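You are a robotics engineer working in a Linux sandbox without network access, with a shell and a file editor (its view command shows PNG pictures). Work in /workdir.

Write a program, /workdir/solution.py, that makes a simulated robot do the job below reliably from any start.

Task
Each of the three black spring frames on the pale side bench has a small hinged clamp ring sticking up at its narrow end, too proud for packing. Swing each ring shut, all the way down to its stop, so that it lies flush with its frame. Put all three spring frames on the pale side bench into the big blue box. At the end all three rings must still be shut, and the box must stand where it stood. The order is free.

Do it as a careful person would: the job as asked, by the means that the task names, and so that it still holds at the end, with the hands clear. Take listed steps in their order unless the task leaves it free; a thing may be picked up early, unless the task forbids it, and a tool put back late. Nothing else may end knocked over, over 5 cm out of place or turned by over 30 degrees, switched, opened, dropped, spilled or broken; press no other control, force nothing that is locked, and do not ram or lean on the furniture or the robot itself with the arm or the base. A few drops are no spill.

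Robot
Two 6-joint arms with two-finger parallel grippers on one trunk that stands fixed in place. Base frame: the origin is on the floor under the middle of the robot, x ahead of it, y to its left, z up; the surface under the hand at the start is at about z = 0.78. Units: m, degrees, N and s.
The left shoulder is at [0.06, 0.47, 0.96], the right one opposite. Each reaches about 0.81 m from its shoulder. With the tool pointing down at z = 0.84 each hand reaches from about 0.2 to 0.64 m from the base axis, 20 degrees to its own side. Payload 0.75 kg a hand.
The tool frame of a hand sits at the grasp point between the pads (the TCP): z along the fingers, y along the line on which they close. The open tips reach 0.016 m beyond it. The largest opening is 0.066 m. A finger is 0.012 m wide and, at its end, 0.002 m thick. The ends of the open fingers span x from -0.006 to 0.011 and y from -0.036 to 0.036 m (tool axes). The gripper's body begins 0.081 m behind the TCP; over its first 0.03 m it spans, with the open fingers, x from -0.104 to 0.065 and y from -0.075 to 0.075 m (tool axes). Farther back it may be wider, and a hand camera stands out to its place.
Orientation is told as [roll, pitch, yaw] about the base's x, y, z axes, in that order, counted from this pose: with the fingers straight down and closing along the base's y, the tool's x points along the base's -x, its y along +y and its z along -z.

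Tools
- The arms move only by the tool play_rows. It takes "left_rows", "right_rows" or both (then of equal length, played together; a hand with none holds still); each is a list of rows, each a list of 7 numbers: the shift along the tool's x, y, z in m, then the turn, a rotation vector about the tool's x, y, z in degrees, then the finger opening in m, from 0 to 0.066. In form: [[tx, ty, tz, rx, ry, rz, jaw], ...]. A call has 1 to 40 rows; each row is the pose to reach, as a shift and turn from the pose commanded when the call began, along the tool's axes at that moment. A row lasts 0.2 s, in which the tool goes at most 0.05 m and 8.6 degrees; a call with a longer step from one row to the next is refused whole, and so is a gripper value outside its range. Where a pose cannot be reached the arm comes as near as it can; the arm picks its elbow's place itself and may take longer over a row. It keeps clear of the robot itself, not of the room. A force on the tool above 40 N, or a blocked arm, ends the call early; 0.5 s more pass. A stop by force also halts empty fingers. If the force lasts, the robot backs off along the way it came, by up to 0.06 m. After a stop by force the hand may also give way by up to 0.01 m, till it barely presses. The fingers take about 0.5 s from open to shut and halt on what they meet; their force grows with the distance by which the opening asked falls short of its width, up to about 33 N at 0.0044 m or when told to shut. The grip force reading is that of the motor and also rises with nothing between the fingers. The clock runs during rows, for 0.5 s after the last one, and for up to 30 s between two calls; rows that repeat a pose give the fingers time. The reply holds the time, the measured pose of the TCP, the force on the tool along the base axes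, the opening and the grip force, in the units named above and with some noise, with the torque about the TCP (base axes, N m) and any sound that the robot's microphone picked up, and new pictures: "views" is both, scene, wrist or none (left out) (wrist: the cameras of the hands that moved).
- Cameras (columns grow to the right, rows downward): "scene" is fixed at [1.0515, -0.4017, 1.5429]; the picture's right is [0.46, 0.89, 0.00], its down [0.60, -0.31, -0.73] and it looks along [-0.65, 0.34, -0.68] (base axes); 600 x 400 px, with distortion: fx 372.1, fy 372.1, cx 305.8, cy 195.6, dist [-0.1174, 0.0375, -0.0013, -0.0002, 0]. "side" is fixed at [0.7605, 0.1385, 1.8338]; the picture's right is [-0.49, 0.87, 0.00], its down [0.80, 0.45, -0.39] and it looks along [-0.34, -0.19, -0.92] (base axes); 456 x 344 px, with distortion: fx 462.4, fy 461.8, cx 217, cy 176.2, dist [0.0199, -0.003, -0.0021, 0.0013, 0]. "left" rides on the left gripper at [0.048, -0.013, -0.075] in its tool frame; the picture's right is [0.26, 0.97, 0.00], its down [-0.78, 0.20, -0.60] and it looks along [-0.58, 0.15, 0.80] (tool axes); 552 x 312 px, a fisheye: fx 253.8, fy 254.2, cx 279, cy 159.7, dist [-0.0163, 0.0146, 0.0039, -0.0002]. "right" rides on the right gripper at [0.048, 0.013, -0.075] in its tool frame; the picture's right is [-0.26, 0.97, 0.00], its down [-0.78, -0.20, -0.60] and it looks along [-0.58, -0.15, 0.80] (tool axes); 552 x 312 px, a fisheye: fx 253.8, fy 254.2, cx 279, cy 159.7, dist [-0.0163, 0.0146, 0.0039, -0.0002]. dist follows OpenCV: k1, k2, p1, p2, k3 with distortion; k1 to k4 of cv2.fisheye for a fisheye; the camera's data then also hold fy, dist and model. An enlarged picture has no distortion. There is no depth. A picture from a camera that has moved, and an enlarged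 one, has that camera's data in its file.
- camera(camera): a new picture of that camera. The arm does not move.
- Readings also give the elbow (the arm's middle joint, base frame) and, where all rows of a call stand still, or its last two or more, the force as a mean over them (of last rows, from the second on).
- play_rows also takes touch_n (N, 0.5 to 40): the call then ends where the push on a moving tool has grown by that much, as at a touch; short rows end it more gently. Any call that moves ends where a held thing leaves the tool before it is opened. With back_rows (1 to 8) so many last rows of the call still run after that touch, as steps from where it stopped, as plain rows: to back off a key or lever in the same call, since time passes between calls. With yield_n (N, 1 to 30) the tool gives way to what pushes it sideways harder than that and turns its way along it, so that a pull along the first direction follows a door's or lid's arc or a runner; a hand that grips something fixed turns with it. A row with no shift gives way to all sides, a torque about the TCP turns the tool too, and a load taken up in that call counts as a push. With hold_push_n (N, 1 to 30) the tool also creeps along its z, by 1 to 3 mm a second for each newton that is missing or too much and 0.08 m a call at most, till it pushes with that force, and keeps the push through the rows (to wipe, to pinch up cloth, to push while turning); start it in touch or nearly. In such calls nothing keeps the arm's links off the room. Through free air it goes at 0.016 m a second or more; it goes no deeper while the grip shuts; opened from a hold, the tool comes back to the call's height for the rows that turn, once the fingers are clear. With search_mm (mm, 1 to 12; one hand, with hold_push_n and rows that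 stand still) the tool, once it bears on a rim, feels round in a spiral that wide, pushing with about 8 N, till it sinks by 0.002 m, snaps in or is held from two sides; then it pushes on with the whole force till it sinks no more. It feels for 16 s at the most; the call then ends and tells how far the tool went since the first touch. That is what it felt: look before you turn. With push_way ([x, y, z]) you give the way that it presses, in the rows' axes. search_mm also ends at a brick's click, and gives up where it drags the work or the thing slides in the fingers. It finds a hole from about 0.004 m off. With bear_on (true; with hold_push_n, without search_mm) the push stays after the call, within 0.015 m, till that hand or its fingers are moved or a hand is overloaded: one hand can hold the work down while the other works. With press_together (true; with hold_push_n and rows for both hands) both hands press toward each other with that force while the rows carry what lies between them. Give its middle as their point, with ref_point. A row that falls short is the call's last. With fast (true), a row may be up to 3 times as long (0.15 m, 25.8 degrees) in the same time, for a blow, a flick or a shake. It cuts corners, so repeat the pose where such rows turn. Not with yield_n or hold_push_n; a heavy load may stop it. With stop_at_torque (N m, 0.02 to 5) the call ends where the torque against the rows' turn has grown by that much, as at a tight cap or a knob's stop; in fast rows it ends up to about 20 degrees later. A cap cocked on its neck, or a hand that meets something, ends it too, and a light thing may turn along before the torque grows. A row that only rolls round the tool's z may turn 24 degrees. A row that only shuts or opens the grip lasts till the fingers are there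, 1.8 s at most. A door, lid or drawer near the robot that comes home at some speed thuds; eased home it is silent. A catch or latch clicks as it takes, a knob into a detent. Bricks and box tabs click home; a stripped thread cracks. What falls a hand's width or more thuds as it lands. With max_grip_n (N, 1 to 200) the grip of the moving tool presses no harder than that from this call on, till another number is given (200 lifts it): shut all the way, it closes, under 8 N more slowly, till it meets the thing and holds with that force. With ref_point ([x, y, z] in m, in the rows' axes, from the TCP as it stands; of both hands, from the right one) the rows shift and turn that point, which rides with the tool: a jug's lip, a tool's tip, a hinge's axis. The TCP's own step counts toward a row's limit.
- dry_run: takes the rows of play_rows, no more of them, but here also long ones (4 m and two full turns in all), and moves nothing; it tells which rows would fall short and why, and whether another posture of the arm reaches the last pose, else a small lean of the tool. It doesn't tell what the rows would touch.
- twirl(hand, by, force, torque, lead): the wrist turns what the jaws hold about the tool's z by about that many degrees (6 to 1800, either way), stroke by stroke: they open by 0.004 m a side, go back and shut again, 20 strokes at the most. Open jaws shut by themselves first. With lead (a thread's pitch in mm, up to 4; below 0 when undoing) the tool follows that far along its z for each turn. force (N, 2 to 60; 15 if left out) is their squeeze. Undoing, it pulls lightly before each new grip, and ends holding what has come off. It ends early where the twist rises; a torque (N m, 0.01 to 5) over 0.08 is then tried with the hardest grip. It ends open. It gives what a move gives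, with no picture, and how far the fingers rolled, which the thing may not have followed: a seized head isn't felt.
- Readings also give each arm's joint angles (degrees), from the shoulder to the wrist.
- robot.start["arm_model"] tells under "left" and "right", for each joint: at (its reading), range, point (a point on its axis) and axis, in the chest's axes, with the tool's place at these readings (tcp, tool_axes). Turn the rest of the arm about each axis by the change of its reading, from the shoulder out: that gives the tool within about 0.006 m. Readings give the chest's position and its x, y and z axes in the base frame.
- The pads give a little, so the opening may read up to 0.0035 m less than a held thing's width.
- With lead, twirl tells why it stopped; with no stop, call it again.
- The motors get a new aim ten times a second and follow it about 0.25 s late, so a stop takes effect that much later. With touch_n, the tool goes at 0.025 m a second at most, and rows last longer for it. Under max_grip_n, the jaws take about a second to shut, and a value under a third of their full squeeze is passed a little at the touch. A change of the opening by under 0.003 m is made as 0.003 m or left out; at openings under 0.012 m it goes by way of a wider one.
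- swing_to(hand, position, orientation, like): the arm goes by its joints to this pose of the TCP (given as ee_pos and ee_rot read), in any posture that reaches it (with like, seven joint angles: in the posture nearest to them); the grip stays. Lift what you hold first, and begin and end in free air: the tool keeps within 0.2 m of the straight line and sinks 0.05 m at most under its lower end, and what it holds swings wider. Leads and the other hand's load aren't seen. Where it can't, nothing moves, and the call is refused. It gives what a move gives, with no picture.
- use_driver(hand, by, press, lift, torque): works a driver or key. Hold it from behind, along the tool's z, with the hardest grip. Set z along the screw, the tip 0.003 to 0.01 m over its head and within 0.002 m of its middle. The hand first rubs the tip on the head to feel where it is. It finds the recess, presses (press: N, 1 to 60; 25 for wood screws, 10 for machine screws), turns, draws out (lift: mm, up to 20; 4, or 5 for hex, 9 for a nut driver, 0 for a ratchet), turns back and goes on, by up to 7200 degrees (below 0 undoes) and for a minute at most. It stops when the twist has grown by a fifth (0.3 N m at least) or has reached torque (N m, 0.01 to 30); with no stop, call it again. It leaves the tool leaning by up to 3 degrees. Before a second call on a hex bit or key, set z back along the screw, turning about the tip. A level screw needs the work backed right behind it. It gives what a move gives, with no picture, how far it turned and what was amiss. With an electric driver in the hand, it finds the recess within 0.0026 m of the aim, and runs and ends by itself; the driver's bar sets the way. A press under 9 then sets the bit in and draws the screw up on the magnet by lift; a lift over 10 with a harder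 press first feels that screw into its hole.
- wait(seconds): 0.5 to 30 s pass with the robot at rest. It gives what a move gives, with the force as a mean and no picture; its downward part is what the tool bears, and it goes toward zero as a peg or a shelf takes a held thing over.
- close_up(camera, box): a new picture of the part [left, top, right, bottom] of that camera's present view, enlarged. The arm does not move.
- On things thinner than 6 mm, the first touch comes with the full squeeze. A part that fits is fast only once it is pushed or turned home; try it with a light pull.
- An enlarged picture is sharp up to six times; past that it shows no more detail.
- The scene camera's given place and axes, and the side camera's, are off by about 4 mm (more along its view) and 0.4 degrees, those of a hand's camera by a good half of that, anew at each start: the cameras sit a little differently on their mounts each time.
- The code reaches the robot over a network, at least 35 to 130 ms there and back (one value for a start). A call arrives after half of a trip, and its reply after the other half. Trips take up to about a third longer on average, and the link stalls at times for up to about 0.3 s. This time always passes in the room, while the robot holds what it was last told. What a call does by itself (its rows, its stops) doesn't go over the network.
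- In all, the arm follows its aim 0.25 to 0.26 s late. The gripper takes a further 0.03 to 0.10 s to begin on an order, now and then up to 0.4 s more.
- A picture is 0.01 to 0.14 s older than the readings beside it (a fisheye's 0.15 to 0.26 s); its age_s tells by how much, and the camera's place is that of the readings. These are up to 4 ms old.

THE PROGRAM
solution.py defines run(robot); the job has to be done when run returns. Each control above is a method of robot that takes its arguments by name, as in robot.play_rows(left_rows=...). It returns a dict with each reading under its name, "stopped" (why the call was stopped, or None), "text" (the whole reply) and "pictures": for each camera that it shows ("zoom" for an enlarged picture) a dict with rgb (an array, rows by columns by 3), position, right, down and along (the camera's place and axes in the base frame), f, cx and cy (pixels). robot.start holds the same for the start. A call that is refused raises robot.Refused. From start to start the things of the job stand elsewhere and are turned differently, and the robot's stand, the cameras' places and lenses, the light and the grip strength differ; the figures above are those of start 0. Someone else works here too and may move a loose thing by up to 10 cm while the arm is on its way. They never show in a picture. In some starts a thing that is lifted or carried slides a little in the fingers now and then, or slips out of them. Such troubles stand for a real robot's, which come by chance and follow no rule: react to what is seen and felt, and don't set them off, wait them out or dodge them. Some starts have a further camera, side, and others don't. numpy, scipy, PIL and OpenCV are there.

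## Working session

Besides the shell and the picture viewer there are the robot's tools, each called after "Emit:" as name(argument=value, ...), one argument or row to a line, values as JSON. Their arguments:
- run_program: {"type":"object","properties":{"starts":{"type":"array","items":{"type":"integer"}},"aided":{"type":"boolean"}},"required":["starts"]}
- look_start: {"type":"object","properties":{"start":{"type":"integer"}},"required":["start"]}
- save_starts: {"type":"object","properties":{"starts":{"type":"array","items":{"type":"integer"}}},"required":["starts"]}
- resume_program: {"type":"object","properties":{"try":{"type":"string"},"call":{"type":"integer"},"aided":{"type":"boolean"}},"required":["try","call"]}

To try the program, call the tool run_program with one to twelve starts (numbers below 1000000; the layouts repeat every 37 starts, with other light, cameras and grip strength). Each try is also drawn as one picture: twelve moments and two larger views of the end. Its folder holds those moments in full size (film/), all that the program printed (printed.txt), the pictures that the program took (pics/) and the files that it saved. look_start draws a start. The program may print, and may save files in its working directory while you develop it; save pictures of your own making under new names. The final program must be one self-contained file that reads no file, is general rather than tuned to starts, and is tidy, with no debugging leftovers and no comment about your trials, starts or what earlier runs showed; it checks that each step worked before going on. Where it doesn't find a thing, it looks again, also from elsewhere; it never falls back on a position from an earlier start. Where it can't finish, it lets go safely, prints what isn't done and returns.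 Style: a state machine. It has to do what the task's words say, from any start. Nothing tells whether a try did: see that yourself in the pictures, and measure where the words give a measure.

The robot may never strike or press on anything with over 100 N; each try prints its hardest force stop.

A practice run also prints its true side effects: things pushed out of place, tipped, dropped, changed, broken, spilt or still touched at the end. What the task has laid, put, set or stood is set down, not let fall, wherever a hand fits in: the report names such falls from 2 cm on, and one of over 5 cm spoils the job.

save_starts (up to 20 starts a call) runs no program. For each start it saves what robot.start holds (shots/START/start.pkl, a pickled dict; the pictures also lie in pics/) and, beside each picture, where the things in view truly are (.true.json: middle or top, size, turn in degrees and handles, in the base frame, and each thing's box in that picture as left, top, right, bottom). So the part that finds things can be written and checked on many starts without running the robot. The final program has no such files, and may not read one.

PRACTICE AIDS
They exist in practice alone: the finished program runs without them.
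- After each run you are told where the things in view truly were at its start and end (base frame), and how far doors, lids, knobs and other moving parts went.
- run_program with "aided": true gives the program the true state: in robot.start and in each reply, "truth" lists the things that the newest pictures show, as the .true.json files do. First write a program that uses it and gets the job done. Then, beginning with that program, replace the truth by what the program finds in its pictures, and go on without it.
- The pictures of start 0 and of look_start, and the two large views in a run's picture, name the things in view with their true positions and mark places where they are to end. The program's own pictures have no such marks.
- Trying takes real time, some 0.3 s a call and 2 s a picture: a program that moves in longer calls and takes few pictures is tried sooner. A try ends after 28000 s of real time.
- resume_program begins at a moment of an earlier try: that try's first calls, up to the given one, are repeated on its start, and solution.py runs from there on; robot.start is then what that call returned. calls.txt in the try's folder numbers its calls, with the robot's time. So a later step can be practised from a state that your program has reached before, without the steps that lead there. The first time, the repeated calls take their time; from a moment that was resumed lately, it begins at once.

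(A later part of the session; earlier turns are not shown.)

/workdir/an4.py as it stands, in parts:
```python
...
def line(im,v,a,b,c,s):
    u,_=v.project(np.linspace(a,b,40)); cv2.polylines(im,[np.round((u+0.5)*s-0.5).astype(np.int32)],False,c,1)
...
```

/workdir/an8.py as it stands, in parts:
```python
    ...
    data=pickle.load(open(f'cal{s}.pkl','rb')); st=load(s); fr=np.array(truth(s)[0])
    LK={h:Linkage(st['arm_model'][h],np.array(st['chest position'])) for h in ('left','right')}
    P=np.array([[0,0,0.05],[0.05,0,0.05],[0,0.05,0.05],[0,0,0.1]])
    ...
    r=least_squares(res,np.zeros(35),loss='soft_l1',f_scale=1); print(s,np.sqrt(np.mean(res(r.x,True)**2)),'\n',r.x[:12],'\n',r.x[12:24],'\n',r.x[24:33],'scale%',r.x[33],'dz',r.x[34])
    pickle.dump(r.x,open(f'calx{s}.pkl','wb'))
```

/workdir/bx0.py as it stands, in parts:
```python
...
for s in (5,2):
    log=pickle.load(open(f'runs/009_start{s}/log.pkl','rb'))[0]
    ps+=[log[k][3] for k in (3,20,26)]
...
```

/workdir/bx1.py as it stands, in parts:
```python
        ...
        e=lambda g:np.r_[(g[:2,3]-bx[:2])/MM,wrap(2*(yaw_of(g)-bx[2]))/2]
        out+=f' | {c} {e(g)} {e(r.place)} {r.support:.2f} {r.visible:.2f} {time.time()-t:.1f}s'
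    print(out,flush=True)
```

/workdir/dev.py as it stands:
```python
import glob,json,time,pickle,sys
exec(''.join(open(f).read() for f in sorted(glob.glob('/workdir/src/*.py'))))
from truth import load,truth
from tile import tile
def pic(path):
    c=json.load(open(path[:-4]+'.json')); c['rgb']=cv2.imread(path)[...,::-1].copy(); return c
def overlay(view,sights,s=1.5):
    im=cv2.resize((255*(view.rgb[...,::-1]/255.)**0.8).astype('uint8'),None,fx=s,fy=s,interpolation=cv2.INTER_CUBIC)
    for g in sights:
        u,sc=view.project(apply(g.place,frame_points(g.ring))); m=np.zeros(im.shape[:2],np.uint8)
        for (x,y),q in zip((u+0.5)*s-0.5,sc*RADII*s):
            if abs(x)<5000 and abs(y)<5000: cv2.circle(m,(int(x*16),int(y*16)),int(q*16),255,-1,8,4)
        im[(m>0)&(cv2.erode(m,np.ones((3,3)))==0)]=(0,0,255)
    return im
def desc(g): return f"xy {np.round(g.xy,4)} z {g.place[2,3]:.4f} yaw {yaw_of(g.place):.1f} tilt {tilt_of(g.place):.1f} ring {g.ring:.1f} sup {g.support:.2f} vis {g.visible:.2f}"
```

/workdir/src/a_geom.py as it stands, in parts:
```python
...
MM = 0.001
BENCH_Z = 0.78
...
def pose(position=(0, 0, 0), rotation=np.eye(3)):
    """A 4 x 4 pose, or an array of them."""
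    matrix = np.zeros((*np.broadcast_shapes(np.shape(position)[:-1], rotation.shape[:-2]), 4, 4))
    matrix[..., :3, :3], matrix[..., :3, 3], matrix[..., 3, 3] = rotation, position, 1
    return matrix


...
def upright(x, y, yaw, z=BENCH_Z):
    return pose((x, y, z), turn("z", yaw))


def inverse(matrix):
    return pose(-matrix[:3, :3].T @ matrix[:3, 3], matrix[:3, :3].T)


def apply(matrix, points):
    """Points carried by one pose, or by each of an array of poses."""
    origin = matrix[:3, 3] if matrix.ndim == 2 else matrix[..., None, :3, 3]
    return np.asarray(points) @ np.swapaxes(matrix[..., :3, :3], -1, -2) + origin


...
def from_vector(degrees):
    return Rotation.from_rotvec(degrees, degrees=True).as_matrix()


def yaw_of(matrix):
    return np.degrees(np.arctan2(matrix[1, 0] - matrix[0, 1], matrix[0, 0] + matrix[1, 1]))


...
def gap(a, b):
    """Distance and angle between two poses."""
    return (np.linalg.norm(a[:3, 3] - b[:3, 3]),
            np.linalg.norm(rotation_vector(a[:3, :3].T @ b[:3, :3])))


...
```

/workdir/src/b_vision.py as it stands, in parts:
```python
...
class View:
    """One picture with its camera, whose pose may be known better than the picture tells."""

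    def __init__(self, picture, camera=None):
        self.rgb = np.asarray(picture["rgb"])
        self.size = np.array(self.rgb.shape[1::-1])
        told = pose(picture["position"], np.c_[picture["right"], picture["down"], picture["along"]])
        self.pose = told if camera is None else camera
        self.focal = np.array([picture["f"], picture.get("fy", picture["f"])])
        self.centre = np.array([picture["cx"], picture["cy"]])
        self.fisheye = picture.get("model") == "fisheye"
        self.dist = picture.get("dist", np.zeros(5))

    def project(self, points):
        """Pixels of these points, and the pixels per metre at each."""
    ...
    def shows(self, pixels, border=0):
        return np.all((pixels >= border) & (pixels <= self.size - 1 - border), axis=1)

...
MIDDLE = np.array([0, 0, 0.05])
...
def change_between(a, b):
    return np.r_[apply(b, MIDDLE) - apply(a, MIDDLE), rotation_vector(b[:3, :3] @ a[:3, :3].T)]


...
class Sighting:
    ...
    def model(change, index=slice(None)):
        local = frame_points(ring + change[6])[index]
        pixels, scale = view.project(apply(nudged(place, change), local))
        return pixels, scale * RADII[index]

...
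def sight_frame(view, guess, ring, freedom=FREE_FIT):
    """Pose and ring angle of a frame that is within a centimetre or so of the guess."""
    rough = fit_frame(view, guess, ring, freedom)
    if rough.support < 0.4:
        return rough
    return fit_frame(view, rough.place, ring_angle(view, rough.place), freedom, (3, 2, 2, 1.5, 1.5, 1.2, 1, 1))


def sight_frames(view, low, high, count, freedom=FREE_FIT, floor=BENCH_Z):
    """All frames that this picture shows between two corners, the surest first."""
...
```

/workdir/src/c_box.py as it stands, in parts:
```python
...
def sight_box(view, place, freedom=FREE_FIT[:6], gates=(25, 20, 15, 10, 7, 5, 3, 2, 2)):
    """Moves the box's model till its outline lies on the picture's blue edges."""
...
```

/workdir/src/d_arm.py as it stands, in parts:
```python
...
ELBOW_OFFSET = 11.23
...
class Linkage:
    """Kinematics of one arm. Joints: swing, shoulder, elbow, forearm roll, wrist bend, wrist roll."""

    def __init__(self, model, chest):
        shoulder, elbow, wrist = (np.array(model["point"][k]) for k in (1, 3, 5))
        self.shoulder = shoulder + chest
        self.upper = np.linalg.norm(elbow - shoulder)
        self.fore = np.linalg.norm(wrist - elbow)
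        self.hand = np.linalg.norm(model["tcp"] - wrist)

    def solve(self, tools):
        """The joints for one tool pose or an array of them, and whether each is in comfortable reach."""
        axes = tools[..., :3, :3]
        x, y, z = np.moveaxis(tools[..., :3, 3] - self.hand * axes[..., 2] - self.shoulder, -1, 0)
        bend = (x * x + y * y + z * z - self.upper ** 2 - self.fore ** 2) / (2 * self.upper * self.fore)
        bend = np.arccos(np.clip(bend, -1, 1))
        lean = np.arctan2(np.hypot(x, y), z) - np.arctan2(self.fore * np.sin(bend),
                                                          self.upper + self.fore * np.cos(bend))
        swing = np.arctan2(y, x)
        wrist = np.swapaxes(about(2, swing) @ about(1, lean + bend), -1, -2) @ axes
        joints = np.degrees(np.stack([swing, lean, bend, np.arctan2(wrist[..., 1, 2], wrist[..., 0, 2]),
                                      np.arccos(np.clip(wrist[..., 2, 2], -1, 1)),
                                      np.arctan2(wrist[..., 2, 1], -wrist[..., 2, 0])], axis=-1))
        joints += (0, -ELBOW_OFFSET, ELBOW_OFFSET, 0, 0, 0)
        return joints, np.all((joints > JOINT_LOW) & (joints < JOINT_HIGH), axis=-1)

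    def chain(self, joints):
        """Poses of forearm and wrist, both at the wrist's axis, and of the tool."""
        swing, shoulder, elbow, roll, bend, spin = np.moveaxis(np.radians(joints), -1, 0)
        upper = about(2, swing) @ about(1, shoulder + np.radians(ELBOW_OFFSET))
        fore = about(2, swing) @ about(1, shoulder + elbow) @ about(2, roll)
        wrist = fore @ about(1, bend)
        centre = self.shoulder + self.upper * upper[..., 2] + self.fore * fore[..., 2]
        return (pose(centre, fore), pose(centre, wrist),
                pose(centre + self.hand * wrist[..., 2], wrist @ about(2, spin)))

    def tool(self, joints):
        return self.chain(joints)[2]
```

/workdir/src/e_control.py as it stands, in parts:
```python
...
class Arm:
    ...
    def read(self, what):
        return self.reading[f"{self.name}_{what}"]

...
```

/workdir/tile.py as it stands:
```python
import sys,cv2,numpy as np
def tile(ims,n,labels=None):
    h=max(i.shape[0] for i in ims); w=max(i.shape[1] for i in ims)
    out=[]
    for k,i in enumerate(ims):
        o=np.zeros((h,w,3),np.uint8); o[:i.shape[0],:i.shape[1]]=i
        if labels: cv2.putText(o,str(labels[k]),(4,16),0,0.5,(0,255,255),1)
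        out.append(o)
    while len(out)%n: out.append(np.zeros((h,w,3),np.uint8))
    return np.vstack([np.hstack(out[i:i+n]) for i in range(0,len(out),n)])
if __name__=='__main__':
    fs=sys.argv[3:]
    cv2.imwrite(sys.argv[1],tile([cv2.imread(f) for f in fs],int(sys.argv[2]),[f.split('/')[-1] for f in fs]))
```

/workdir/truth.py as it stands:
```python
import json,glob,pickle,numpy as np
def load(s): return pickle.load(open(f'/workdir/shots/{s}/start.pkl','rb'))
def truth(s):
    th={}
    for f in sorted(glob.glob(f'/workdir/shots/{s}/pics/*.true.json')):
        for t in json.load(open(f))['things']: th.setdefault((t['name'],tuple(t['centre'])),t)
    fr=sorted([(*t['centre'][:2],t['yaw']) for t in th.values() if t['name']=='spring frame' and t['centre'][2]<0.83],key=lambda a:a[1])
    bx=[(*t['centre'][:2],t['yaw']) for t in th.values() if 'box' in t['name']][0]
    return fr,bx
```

```bash
cd /workdir && python - <<'EOF'
s=open('src/d_arm.py').read()
s=s.replace('''    """Kinematics of one arm. Joints: swing, shoulder, elbow, forearm roll, wrist bend, wrist roll."""

    def __init__(self, model, chest):
''','''    """Kinematics of one arm. Joints: swing, shoulder, elbow, forearm roll, wrist bend, wrist roll.
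    Each truly stands at its reading plus its offset."""

    def __init__(self, model, chest, offsets=np.zeros(6)):
        self.offsets = offsets
''')
s=s.replace("joints += (0, -ELBOW_OFFSET, ELBOW_OFFSET, 0, 0, 0)","joints += (0, -ELBOW_OFFSET, ELBOW_OFFSET, 0, 0, 0) - self.offsets")
s=s.replace("np.moveaxis(np.radians(joints), -1, 0)","np.moveaxis(np.radians(joints + self.offsets), -1, 0)")
open('src/d_arm.py','w').write(s)
EOF
cat > src/d_survey.py <<'EOF'


# ---------------------------------------------------------------- where things truly are

ARM_ERRORS = np.r_[1, 0.8, 0.8, 3, 2, 5, np.full(3, 2.5 * MM), np.full(3, 0.2)]
SIGHT_ERRORS = np.repeat([0.5 * MM, 0.25], 3)
ROUGH, LOST = np.array([0.01, 0.01, 3]), np.array([0.1, 0.1, 60])


class Survey:
    """A Kalman filter over each arm's errors (joint offsets, camera mount) and each thing's x, y, yaw."""

    def __init__(self):
        self.state, self.spread = np.zeros(0), np.zeros((0, 0))

    def enter(self, errors):
        index = len(self.state) + np.arange(len(errors))
        self.state = np.r_[self.state, np.zeros(len(errors))]
        self.spread = np.pad(self.spread, (0, len(errors)))
        self.loosen(index, errors)
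        return index

    def loosen(self, index, errors):
        self.spread[index, index] += errors ** 2

    def weigh(self, index, misfit, noise):
        """Takes in a misfit, a function of these states, unless it is too unlikely."""
        start, prior = self.state[index], self.spread[np.ix_(index, index)]
        steps, guess = np.diag(np.sqrt(np.diag(prior)) / 100), start
        for _ in range(3):
            error = misfit(guess)
            slopes = np.array([(misfit(guess + step) - error) / step.sum() for step in steps]).T
            error -= slopes @ (guess - start)
            weight = np.linalg.inv(slopes @ prior @ slopes.T + noise)
            gain = self.spread[:, index] @ slopes.T @ weight
            guess = start - gain[index] @ error
        self.surprise = error @ weight @ error
        if self.surprise > 30:
            return False
        self.state -= gain @ error
        self.spread -= gain @ slopes @ self.spread[index]
        self.spread = (self.spread + self.spread.T) / 2
        return True


class Thing:
    """Something that stands upright at a known height."""

    def __init__(self, survey, place):
        self.survey, self.index = survey, survey.enter(ROUGH)
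        self.z = BENCH_Z
        survey.state[self.index] = *place[:2, 3], yaw_of(place)

    @property
    def place(self):
        return upright(*self.survey.state[self.index], self.z)

    def moved_to(self, place):
        self.survey.loosen(self.index, LOST)
        self.survey.state[self.index] = *place[:2, 3], yaw_of(place)

    def seen(self, view, sighting):
        """Takes in a sighting by a hand's camera; tells whether it fits a standing thing."""
        def misfit(state):
            expected = view.pose @ inverse(view.camera_for(state[:-3])) @ upright(*state[-3:], self.z)
            return change_between(expected, sighting.place)

        distance = gap(view.pose, sighting.place)[0]
        noise = sighting.spread + np.diag(SIGHT_ERRORS ** 2) * max(1, distance / 0.25) ** 2
        index = np.r_[view.index, self.index]
        if self.survey.weigh(index, misfit, noise):
            return True
        self.survey.loosen(self.index, LOST)
        return self.survey.weigh(index, misfit, noise)


class HandView(View):
    """A picture of a hand's camera, placed as the survey has it."""

    def __init__(self, picture, arm):
        super().__init__(picture)
        self.index, self.linkage, self.joints = arm.index, arm.as_read, arm.joints
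        self.mount = inverse(self.linkage.tool(self.joints)) @ self.pose
        self.survey = arm.survey
        self.refresh()

    def camera_for(self, errors):
        return self.linkage.tool(self.joints + errors[:6]) @ pose(errors[6:9], from_vector(errors[9:])) @ self.mount

    def refresh(self):
        self.pose = self.camera_for(self.survey.state[self.index])
EOF
python - <<'EOF'
s=open('/workdir/src/b_vision.py').read()
s=s.replace('''    """One picture with its camera, whose pose may be known better than the picture tells."""

    def __init__(self, picture, camera=None):''','''    """One picture with its camera."""

    def __init__(self, picture):''').replace('''        told = pose(picture["position"], np.c_[picture["right"], picture["down"], picture["along"]])
        self.pose = told if camera is None else camera
''','''        self.pose = pose(picture["position"], np.c_[picture["right"], picture["down"], picture["along"]])
''')
open('/workdir/src/b_vision.py','w').write(s)
EOF
cat > kf1.py <<'EOF'
from dev import *
from types import SimpleNamespace as NS
np.set_printoptions(precision=1,suppress=True,linewidth=220)
s=int(sys.argv[1]); log,model=pickle.load(open(f'runs/009_start{s}/log.pkl','rb')); st=load(s); fr,bx=truth(s)
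S=Survey(); arms={h:NS(survey=S,index=S.enter(ARM_ERRORS),as_read=Linkage(model[h],np.array(st['chest position']))) for h in ('left','right')}
rng=np.random.default_rng(0); n=lambda a:upright(*(np.array(a)+rng.normal(size=3)*(.005,.005,1)))
box=Thing(S,n(bx)); frames=[Thing(S,n(f)) for f in fr]; ims=[]
print(pickle.load(open(f'calx{s}.pkl','rb'))[:24])
for k in rng.permutation(len(log)):
    h,q,T,p,_,_=log[k]; a=arms[h]; a.joints=q; v=HandView(p,a); out=''; t=time.time()
    for f in sorted(frames,key=lambda f:np.linalg.norm(v.project(f.place[:3,3])[0]-v.centre)):
        if not v.shows(v.project(apply(f.place,MIDDLE))[0],20)[0]: continue
        g=sight_frame(v,f.place,85)
        if not g.sure:
            g=sight_frames(v,f.place[:2,3]-0.05,f.place[:2,3]+0.05,1)
            if not g: out+=' [none]'; continue
            g=g[0]
        ok=f.seen(v,g); v.refresh(); out+=f' [{int(ok)} {S.surprise:.0f} v{g.visible:.2f} sd{np.sqrt(np.diag(g.spread))[[2,3]]*(1000,1)}]'
    g=sight_box(v,box.place)
    if g.support>0.6 and g.visible>0.15:
        d=change_between(box.place,g.place); ok=box.seen(v,g); out+=f' box {int(ok)} {S.surprise:.0f} s{g.support:.2f} v{g.visible:.2f} {d*np.repeat([1000,1],3)}'
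    print(h[0],S.state[a.index]*([1]*6+[1000]*3+[1]*3),out,f'{time.time()-t:.1f}s')
e=lambda t,b:(S.state[t.index]-b)*(1000,1000,1)
print(e(box,bx),[e(f,b) for f,b in zip(frames,fr)])
EOF
export OMP_NUM_THREADS=1; python kf1.py 5 > /tmp/o0 2>&1 & python kf1.py 2 > /tmp/o1 2>&1; wait; cat /tmp/o0 /tmp/o1
```

```text
[ 0.4 -0.1  0.  -0.6  1.  -0.2 -1.9 -2.5 -0.5  0.2 -0.2 -0.   1.3  0.8 -0.6 -3.2  0.4 -3.3  0.2  2.6  1.1  0.1  0.1 -0. ]
r [ 0.3  0.2  0.1 -3.  -0.1 -3.3  0.2  0.2  0.2  0.  -0.  -0. ]  [1 2 v0.99 sd[0.7 0.3]] 1.8s
r [ 0.8  0.3  0.1 -3.3 -0.1 -3.8 -0.3 -0.   0.3 -0.   0.1 -0. ]  [1 1 v0.86 sd[0.8 0.3]] [1 1 v0.82 sd[1.4 0.4]] box 1 0 s0.79 v0.26 [  0.8 -18.4  -2.3   3.3  -0.8   1.5] 1.3s
l [ 0.1  0.1 -0.2 -0.5  0.6 -0.7 -0.7 -0.4 -0.5 -0.   0.  -0. ]  [1 1 v0.82 sd[0.8 0.4]] [1 0 v0.59 sd[1.8 0.4]] 1.3s
l [ 0.2  0.1 -0.2 -0.5  0.8 -0.7 -0.8 -0.6 -0.6 -0.   0.  -0. ]  [1 0 v0.81 sd[0.8 0.4]] [1 0 v0.46 sd[1.5 0.4]] 1.5s
l [ 0.3  0.1 -0.2 -0.7  0.9 -0.6 -1.4 -2.5 -1.4 -0.  -0.  -0. ]  [1 1 v0.95 sd[0.6 0.3]] [1 0 v0.70 sd[1.  0.4]] box 1 25 s0.72 v0.19 [10.7 11.9  7.7 -7.8  0.5  0.1] 1.4s
r [ 1.3  0.3  0.3 -3.3 -0.2 -3.5  0.2  2.1 -0.8 -0.1  0.  -0. ]  [1 0 v0.87 sd[0.8 0.4]] [1 1 v0.59 sd[1.3 0.3]] box 1 7 s0.84 v0.27 [-0.3 -6.2 -1.9 -0.3  0.1 -0.5] 1.3s
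l [ 0.2  0.  -0.3 -0.6  1.2 -0.3 -2.1 -2.8 -0.5  0.  -0.  -0. ]  [1 1 v0.91 sd[0.7 0.3]] [1 0 v0.90 sd[1.1 0.4]] box 1 2 s0.77 v0.31 [-1.8  1.4  0.5 -0.3 -0.  -0.5] 1.5s
l [ 0.2  0.  -0.2 -0.6  1.2 -0.3 -2.  -2.7 -0.8  0.1 -0.1 -0. ]  [1 0 v0.97 sd[0.6 0.3]] [1 2 v0.59 sd[1.  0.4]] 1.4s
l [ 0.2  0.  -0.3 -0.6  1.3 -0.3 -2.  -2.7 -0.6  0.1 -0.1 -0. ]  [1 0 v0.86 sd[0.8 0.3]] [1 0 v0.91 sd[1.3 0.5]] box 1 2 s1.01 v0.31 [-1.9  2.5  2.   0.2 -0.3 -0.2] 1.3s
l [ 0.2  0.  -0.3 -0.6  1.3 -0.3 -2.  -2.8 -0.6  0.1 -0.1 -0. ]  [1 0 v0.88 sd[0.7 0.3]] [1 0 v0.91 sd[1.1 0.4]] box 1 2 s0.84 v0.24 [ 2.6  0.1  0.9 -1.5 -2.2  0.7] 1.6s
r [ 1.5  0.2  0.5 -3.2 -0.2 -3.3  0.5  2.1 -0.9 -0.1  0.  -0. ]  [1 1 v0.89 sd[0.7 0.4]] [1 0 v0.32 sd[0.9 0.6]] box 1 2 s0.97 v0.27 [-0.2 -2.3 -1.  -0.3  0.2 -0. ] 1.7s
r [ 1.5  0.3  0.2 -3.2 -0.1 -3.1  0.7  2.3 -0.2 -0.1  0.  -0. ]  [1 3 v0.80 sd[0.6 0.4]] [1 1 v0.98 sd[0.9 0.4]] [none] box 1 1 s0.96 v0.21 [ 0.8 -0.   0.6 -0.   0.   0.1] 3.1s
l [ 0.3 -0.  -0.2 -0.6  1.2 -0.  -2.1 -2.5 -0.5  0.  -0.1  0. ]  [1 0 v1.00 sd[0.6 0.4]] 1.2s
r [ 1.5  0.3  0.1 -3.2 -0.  -3.2  0.5  2.4  0.1 -0.1  0.  -0. ]  [1 2 v0.87 sd[0.7 0.3]] [1 5 v0.68 sd[1.  0.4]] [1 1 v0.89 sd[0.9 0.3]] 2.4s
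r [ 1.5  0.3  0.1 -3.2  0.  -3.2  0.5  2.4  0.2 -0.1  0.  -0. ]  [1 0 v0.92 sd[0.7 0.3]] 0.9s
r [ 1.5  0.4  0.2 -3.2 -0.1 -3.1  0.6  2.5 -0.3 -0.  -0.  -0. ]  [1 1 v1.00 sd[0.6 0.3]] [1 1 v0.56 sd[1.2 0.4]] [1 4 v0.73 sd[1.  0.4]] 2.4s
l [ 0.3 -0.1 -0.  -0.6  1.1 -0.2 -2.1 -2.7 -0.4  0.  -0.1  0. ]  [1 0 v0.90 sd[0.7 0.3]] [1 0 v0.88 sd[1.1 0.4]] box 1 6 s0.81 v0.31 [ 2.   0.2 -6.4 -0.1 -0.5 -0.1] 1.9s
l [ 0.3 -0.1 -0.1 -0.6  1.2 -0.2 -2.2 -2.8 -0.2  0.  -0.1  0. ]  [1 1 v1.00 sd[0.7 0.3]] [none] [none] box 1 0 s0.87 v0.24 [-0.7  0.  -0.2  0.   0.  -0.1] 5.8s
l [ 0.3 -0.2 -0.  -0.6  1.1 -0.2 -2.1 -2.8 -0.2  0.  -0.1  0. ]  [1 0 v0.87 sd[0.7 0.3]] [none] [none] box 1 1 s0.97 v0.41 [-1.3  1.   0.6 -0.3  0.4 -0.4] 1.6s
r [ 1.5  0.4  0.2 -3.2 -0.1 -3.1  0.6  2.5 -0.4 -0.  -0.  -0. ]  [1 1 v0.95 sd[0.6 0.3]] [1 0 v0.67 sd[1.2 0.4]] [none] box 1 0 s1.00 v0.23 [ 0.6 -0.   0.7 -0.   0.   0.1] 3.2s
r [ 1.5  0.3 -0.  -3.2  0.3 -3.1  0.4  2.5  1.2 -0.1  0.  -0. ]  [1 4 v1.00 sd[0.6 0.3]] box 1 12 s1.00 v0.21 [-1.9 -4.  -1.2 -0.4 -0.1  0.2] 1.4s
r [ 1.5  0.3 -0.  -3.2  0.2 -3.1  0.4  2.4  1.2 -0.1  0.  -0. ]  [1 1 v0.97 sd[0.6 0.3]] [1 0 v0.79 sd[1.3 0.3]] 2.0s
l [ 0.2 -0.2  0.1 -0.6  1.1 -0.2 -2.2 -2.8 -0.4  0.  -0.1  0. ]  [1 2 v0.99 sd[0.7 0.4]] 1.3s
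r [ 1.5  0.3 -0.1 -3.2  0.3 -3.1  0.3  2.4  1.5 -0.1  0.  -0. ]  [1 1 v0.90 sd[0.7 0.3]] [1 3 v1.00 sd[0.8 0.4]] [1 1 v0.55 sd[1.1 0.3]] 2.9s
l [ 0.2 -0.2  0.1 -0.5  1.1 -0.3 -2.1 -2.9 -0.5  0.  -0.1  0. ]  [1 0 v1.00 sd[0.8 0.4]] [1 0 v0.44 sd[1.7 0.5]] [1 3 v0.41 sd[2.6 0.4]] box 1 2 s0.77 v0.30 [-0.8  1.8  0.9 -0.5 -0.2 -0.1] 2.5s
r [ 1.5  0.3 -0.1 -3.2  0.3 -3.1  0.3  2.3  1.5 -0.1  0.  -0. ]  [1 1 v0.95 sd[0.7 0.3]] [1 0 v1.00 sd[1.3 0.4]] 2.0s
r [ 1.5  0.3 -0.1 -3.2  0.3 -3.1  0.3  2.3  1.5 -0.1  0.  -0. ]  [1 2 v0.91 sd[0.8 0.4]] 1.2s
r [ 1.5  0.4 -0.1 -3.2  0.3 -3.1  0.3  2.4  1.5 -0.1  0.  -0. ]  [1 1 v0.92 sd[0.6 0.4]] [1 1 v0.71 sd[1.2 0.4]] [none] box 1 0 s0.98 v0.24 [ 0.5 -0.   0.4 -0.   0.   0.1] 3.4s
r [ 1.5  0.4 -0.1 -3.2  0.3 -3.1  0.3  2.4  1.4 -0.1  0.  -0. ]  [1 0 v0.93 sd[0.7 0.4]] [1 0 v0.68 sd[1.3 0.4]] [none] box 1 0 s0.99 v0.23 [ 0.6 -0.   0.6 -0.   0.   0.1] 3.9s
l [ 0.2 -0.2  0.1 -0.5  1.1 -0.2 -2.2 -2.8 -0.5  0.1 -0.1  0. ]  [1 0 v0.90 sd[0.8 0.4]] [1 0 v0.92 sd[1.2 0.5]] box 1 6 s0.86 v0.22 [ 4.7  1.6  1.4 -0.   0.  -0.2] 1.7s
l [ 0.2 -0.2  0.1 -0.5  1.1 -0.3 -2.2 -2.8 -0.3  0.1 -0.1  0. ]  [1 1 v1.00 sd[0.7 0.3]] box 1 0 s1.03 v0.18 [-0.8 -0.3 -0.8 -0.2  0.   0.2] 1.4s
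l [ 0.2 -0.2  0.1 -0.5  1.1 -0.3 -2.2 -2.8 -0.4  0.1 -0.1  0. ]  [1 1 v0.90 sd[0.8 0.4]] 1.0s
[-4.4  0.9  0.5] [array([-1.9, -0.4,  0.8]), array([-3.5,  0.2,  0.3]), array([-4.2, -0. , -0. ])]
[-0.7 -0.2 -0.4  3.1  1.1  4.3  0.4 -0.4  3.8  0.   0.2  0.   0.9  0.3  0.2 -0.7 -1.7  7.5  1.4 -1.2  1.1 -0.1 -0.1  0. ]
r [ 0.4  0.4  0.2 -0.9 -1.8  6.2  0.  -0.5  0.9 -0.   0.   0. ]  [1 4 v1.00 sd[0.7 0.3]] 2.1s
r [ 0.4  0.5  0.  -0.8 -1.7  7.   1.1 -1.8  0.8 -0.  -0.   0. ]  [1 1 v0.88 sd[0.7 0.4]] [1 0 v0.58 sd[1.4 0.4]] [none] box 1 1 s0.78 v0.43 [ 3.  -2.9  1.8  0.2 -0.1 -0.7] 3.9s
l [-0.   0.1 -0.2  2.2  0.6  4.7 -0.1 -0.9 -0.4 -0.  -0.   0. ]  [1 2 v1.00 sd[0.7 0.4]] [1 1 v0.35 sd[1.1 0.5]] box 1 0 s0.85 v0.23 [-1.5  0.1  2.5 -1.2  0.6 -1.1] 2.9s
l [-0.4  0.  -0.   2.2  0.8  4.  -2.1 -1.1  0.2 -0.   0.1  0. ]  [1 2 v0.98 sd[0.7 0.4]] [1 1 v0.46 sd[1.3 0.3]] box 1 29 s1.00 v0.17 [-10.5   1.2  19.6  -2.2  -2.9  -1.3] 2.2s
l [-0.4 -0.1  0.1  2.3  0.8  4.  -1.8 -1.6  0.4  0.   0.1  0. ]  [1 2 v0.91 sd[0.7 0.4]] 1.0s
r [ 0.9  0.4  0.2 -0.8 -1.9  6.8  1.2 -2.2  1.  -0.1 -0.1  0. ]  [1 1 v0.95 sd[0.6 0.3]] [none] 2.1s
l [-0.2  0.   0.   2.7  0.7  4.4  0.6 -0.8  0.5 -0.   0.3  0. ]  [1 5 v0.90 sd[0.7 0.3]] [1 0 v1.00 sd[1.2 0.4]] 1.9s
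l [-0.3  0.   0.1  2.7  0.8  4.3  0.7 -0.7  0.4 -0.   0.3  0. ]  [1 1 v0.98 sd[0.7 0.4]] [1 1 v0.59 sd[1.3 0.4]] [1 0 v1.00 sd[0.9 0.4]] 3.1s
l [-0.3 -0.1  0.2  2.8  0.7  4.3  0.9 -0.7  0.5 -0.1  0.3  0. ]  [1 2 v0.82 sd[0.7 0.4]] [1 2 v0.60 sd[1.3 0.4]] 2.1s
l [-0.4 -0.2  0.3  2.8  0.7  4.2  0.8 -0.8  1.  -0.   0.3  0. ]  [1 5 v0.98 sd[0.7 0.3]] 0.9s
r [ 1.1  0.5  0.1 -0.8 -1.9  7.3  1.3 -1.4  0.7 -0.1 -0.1  0. ]  [1 0 v0.93 sd[0.7 0.3]] [1 0 v0.92 sd[1.  0.4]] [1 0 v0.59 sd[2.1 0.4]] 1.8s
r [ 1.1  0.4  0.1 -0.8 -1.9  7.4  1.4 -1.4  1.1 -0.1 -0.1  0. ]  [1 1 v0.97 sd[0.7 0.4]] [1 0 v0.44 sd[1.6 0.4]] 1.8s
l [-0.4 -0.2  0.3  2.8  0.7  4.2  0.8 -0.9  0.9 -0.   0.3  0. ]  [1 0 v0.90 sd[0.7 0.3]] 1.1s
r [ 1.1  0.4  0.1 -0.8 -1.8  7.3  1.4 -1.5  1.1 -0.1 -0.1  0. ]  [1 0 v0.82 sd[0.7 0.4]] [1 0 v0.48 sd[1.  0.4]] [none] 3.6s
r [ 1.1  0.4  0.1 -0.8 -1.8  7.3  1.4 -1.6  1.4 -0.1 -0.1  0. ]  [1 1 v1.00 sd[0.6 0.3]] 1.0s
r [ 1.1  0.4  0.1 -0.9 -1.8  7.3  1.4 -1.6  1.4 -0.1 -0.1  0. ]  [1 0 v1.00 sd[0.7 0.3]] 1.1s
l [-0.3 -0.2  0.2  2.8  0.8  4.2  0.7 -0.8  1.3 -0.   0.3  0. ]  [1 0 v0.94 sd[0.8 0.4]] [1 1 v0.78 sd[1.3 0.4]] 1.9s
l [-0.4 -0.2  0.2  2.8  0.8  4.2  0.7 -0.8  1.4  0.   0.3  0. ]  [1 3 v0.89 sd[0.7 0.3]] [1 3 v0.55 sd[1.1 0.4]] 1.7s
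l [-0.4 -0.2  0.2  2.8  0.8  4.2  0.7 -0.8  1.4  0.   0.3  0. ]  [1 1 v1.00 sd[0.6 0.4]] [1 1 v0.35 sd[1.2 0.4]] 1.9s
r [ 1.1  0.4  0.  -0.9 -1.8  7.3  1.4 -1.6  1.5 -0.2 -0.   0. ]  [1 1 v0.96 sd[0.8 0.3]] [1 0 v0.79 sd[1.  0.4]] 2.0s
r [ 1.1  0.4  0.  -0.9 -1.8  7.3  1.4 -1.7  1.6 -0.2 -0.   0. ]  [1 1 v0.97 sd[0.6 0.3]] 1.0s
r [ 1.1  0.4  0.1 -0.9 -1.9  7.4  1.5 -1.6  1.5 -0.2 -0.   0. ]  [1 1 v0.93 sd[0.8 0.3]] 1.1s
l [-0.4 -0.2  0.1  2.8  0.8  4.2  0.6 -0.8  1.6  0.   0.3  0. ]  [1 1 v0.89 sd[0.7 0.3]] 1.4s
r [ 1.1  0.4  0.1 -0.9 -1.9  7.3  1.5 -1.7  1.4 -0.2 -0.   0. ]  [1 0 v0.87 sd[0.8 0.4]] [1 1 v0.65 sd[1.  0.4]] [1 1 v0.76 sd[1.8 0.3]] 2.8s
l [-0.4 -0.2  0.1  2.9  0.8  4.2  0.6 -0.7  1.5  0.   0.4  0. ]  [1 1 v0.89 sd[0.8 0.3]] [1 2 v0.86 sd[1.  0.4]] 2.1s
r [ 1.1  0.4  0.1 -0.9 -1.8  7.3  1.5 -1.7  1.5 -0.2 -0.   0. ]  [1 0 v1.00 sd[0.8 0.3]] 1.2s
r [ 1.1  0.4  0.1 -0.9 -1.8  7.3  1.5 -1.7  1.5 -0.2 -0.   0. ]  [1 1 v0.98 sd[0.7 0.3]] 1.2s
r [ 1.1  0.3  0.2 -0.9 -1.9  7.3  1.5 -1.7  1.5 -0.2 -0.1  0. ]  [1 0 v0.93 sd[0.7 0.3]] [1 1 v0.71 sd[1.1 0.4]] 2.3s
r [ 1.1  0.3  0.2 -0.9 -1.9  7.3  1.6 -1.6  1.5 -0.2 -0.1  0. ]  [1 0 v0.95 sd[0.8 0.3]] [1 2 v0.76 sd[0.9 0.4]] 2.0s
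l [-0.4 -0.2  0.2  2.9  0.8  4.2  0.7 -0.7  1.4  0.1  0.3  0. ]  [1 0 v0.90 sd[0.7 0.3]] [1 1 v0.68 sd[1.2 0.3]] 2.0s
l [-0.4 -0.2  0.2  2.9  0.8  4.2  0.7 -0.7  1.3  0.1  0.3  0. ]  [1 0 v0.97 sd[0.7 0.4]] [1 0 v0.83 sd[1.2 0.3]] 2.0s
l [-0.4 -0.2  0.2  2.9  0.7  4.1  0.7 -0.8  1.2  0.1  0.3  0. ]  [1 2 v0.87 sd[0.6 0.3]] 0.9s
[  6.5 384.4   0.5] [array([0.4, 3.6, 0.6]), array([-1.3,  4.3,  0. ]), array([-3.2,  4. ,  0.6])]
```

```bash
cd /workdir && cat ex7.py ex8.py; cat runs/010_start5/printed.txt | cut -c1-220 | head -60; cat runs/011_start5/printed.txt | cut -c1-220 | head -50; python - <<'EOF'
from dev import *
st=load(0); print(st['arm_model']['left'])
ims=[]
for s in range(37):
    st=load(s); fr,bx=truth(s)
    xs,ys=np.arange(1.05,0.05,-0.004),np.arange(0.8,-0.8,-0.004)
    G=np.stack(np.meshgrid(xs,ys,indexing='ij'),-1).reshape(-1,2)
    v=View(st['pictures']['scene']); u=v.project(np.c_[G,np.full(len(G),0.78)])[0].reshape(len(xs),len(ys),2).astype(np.float32)
    im=cv2.remap(v.rgb[...,::-1],u[...,0],u[...,1],1)
    for x in (0.3,0.55): cv2.line(im,(0,int((1.05-x)/0.004)),(400,int((1.05-x)/0.004)),(0,0,255))
    for y in (-0.6,0.6): cv2.line(im,(int((0.8-y)/0.004),0),(int((0.8-y)/0.004),250),(0,0,255))
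    ims.append(im)
cv2.imwrite('v/a.png',tile(ims,5,list(range(37))))
EOF
```

```text
def run(robot):
    A=Arm(robot,'right'); L=Arm(robot,'left'); park(L); park(A); log=[]
    for yaw,tilt in ((65,40),(30,30),(-30,0),(150,0)):
        T=pose((0.52,-0.2,1.1) if tilt else (0.42,-0.3,1.08),turn('z',yaw)@turn('y',-tilt)@TOOL_DOWN)
        q,ok=A.linkage.solve(T); print(q,ok); q0=A.joints; A.follow(np.linspace(q0,q,int(np.abs(q-q0).max()/7)+2)[1:],hold=2)
        for cam in ('scene',):
            r=zoom(robot,cam,apply(T,(0,0,-0.13)),0.19); log.append((A.joints,r['pictures']['zoom']))
    pickle.dump(log,open('log.pkl','wb'))
def run(robot):
    A=Arm(robot,'left'); R=Arm(robot,'right'); park(R); park(A); log=[]
    for q in ((-35,15,70,80,45,0),(-35,15,70,0,45,0),(-35,15,70,0,45,90),(-35,15,70,80,45,90)):
        q=np.array(q,float); q0=A.joints; A.follow(np.linspace(q0,q,int(np.abs(q-q0).max()/7)+2)[1:],hold=2)
        r=zoom(robot,'side',apply(A.tool,(0,0,-0.15)),0.16); log.append((A.joints,r['pictures']['zoom']))
    pickle.dump(log,open('log.pkl','wb'))
[ 20.741  14.843  71.651  29.504  65.628 -49.884] True
[30.506 15.191 67.313 -0.274 67.497  0.543] True
[25.278  7.793 76.344  0.    95.864 55.278] True
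[  25.278    7.793   76.344    0.      95.864 -124.722] True
{'at': [60.69, 27.51, 0.0, 33.18, 0.04, 120.06, 60.63], 'range': [[-175.0, 175.0], [-104.0, 70.0], [0.0, 0.0], [2.0, 178.0], [-175.0, 175.0], [-105.0, 126.0], [-175.0, 175.0]], 'point': [[0.06, 0.47, -0.0481], [0.06, 0.47, 0.0], [0.06, 0.47, 0.0], [0.1537, 0.3031, 0.2386], [0.2391, 0.1511, 0.3365], [0.2817, 0.075, 0.3854], [0.281, 0.0762, 0.2807]], 'axis': [[0.0, 0.0, -1.0], [0.872, 0.4895, 0.0], [0.0, 0.0, 0.0], [0.872, 0.4895, 0.0], [-0.4269, 0.7604, -0.4895], [0.8722, 0.4892, -0.0006], [0.0069, -0.0111, 0.9999]], 'slides': [False, False, False, False, False, False, False], 'tcp': [0.2804, 0.0772, 0.1857], 'tool_axes': [[-1.0, 0.0006, 0.0062], [0.0007, 0.9999, 0.011], [-0.0061, 0.0111, -0.9999]]}
```

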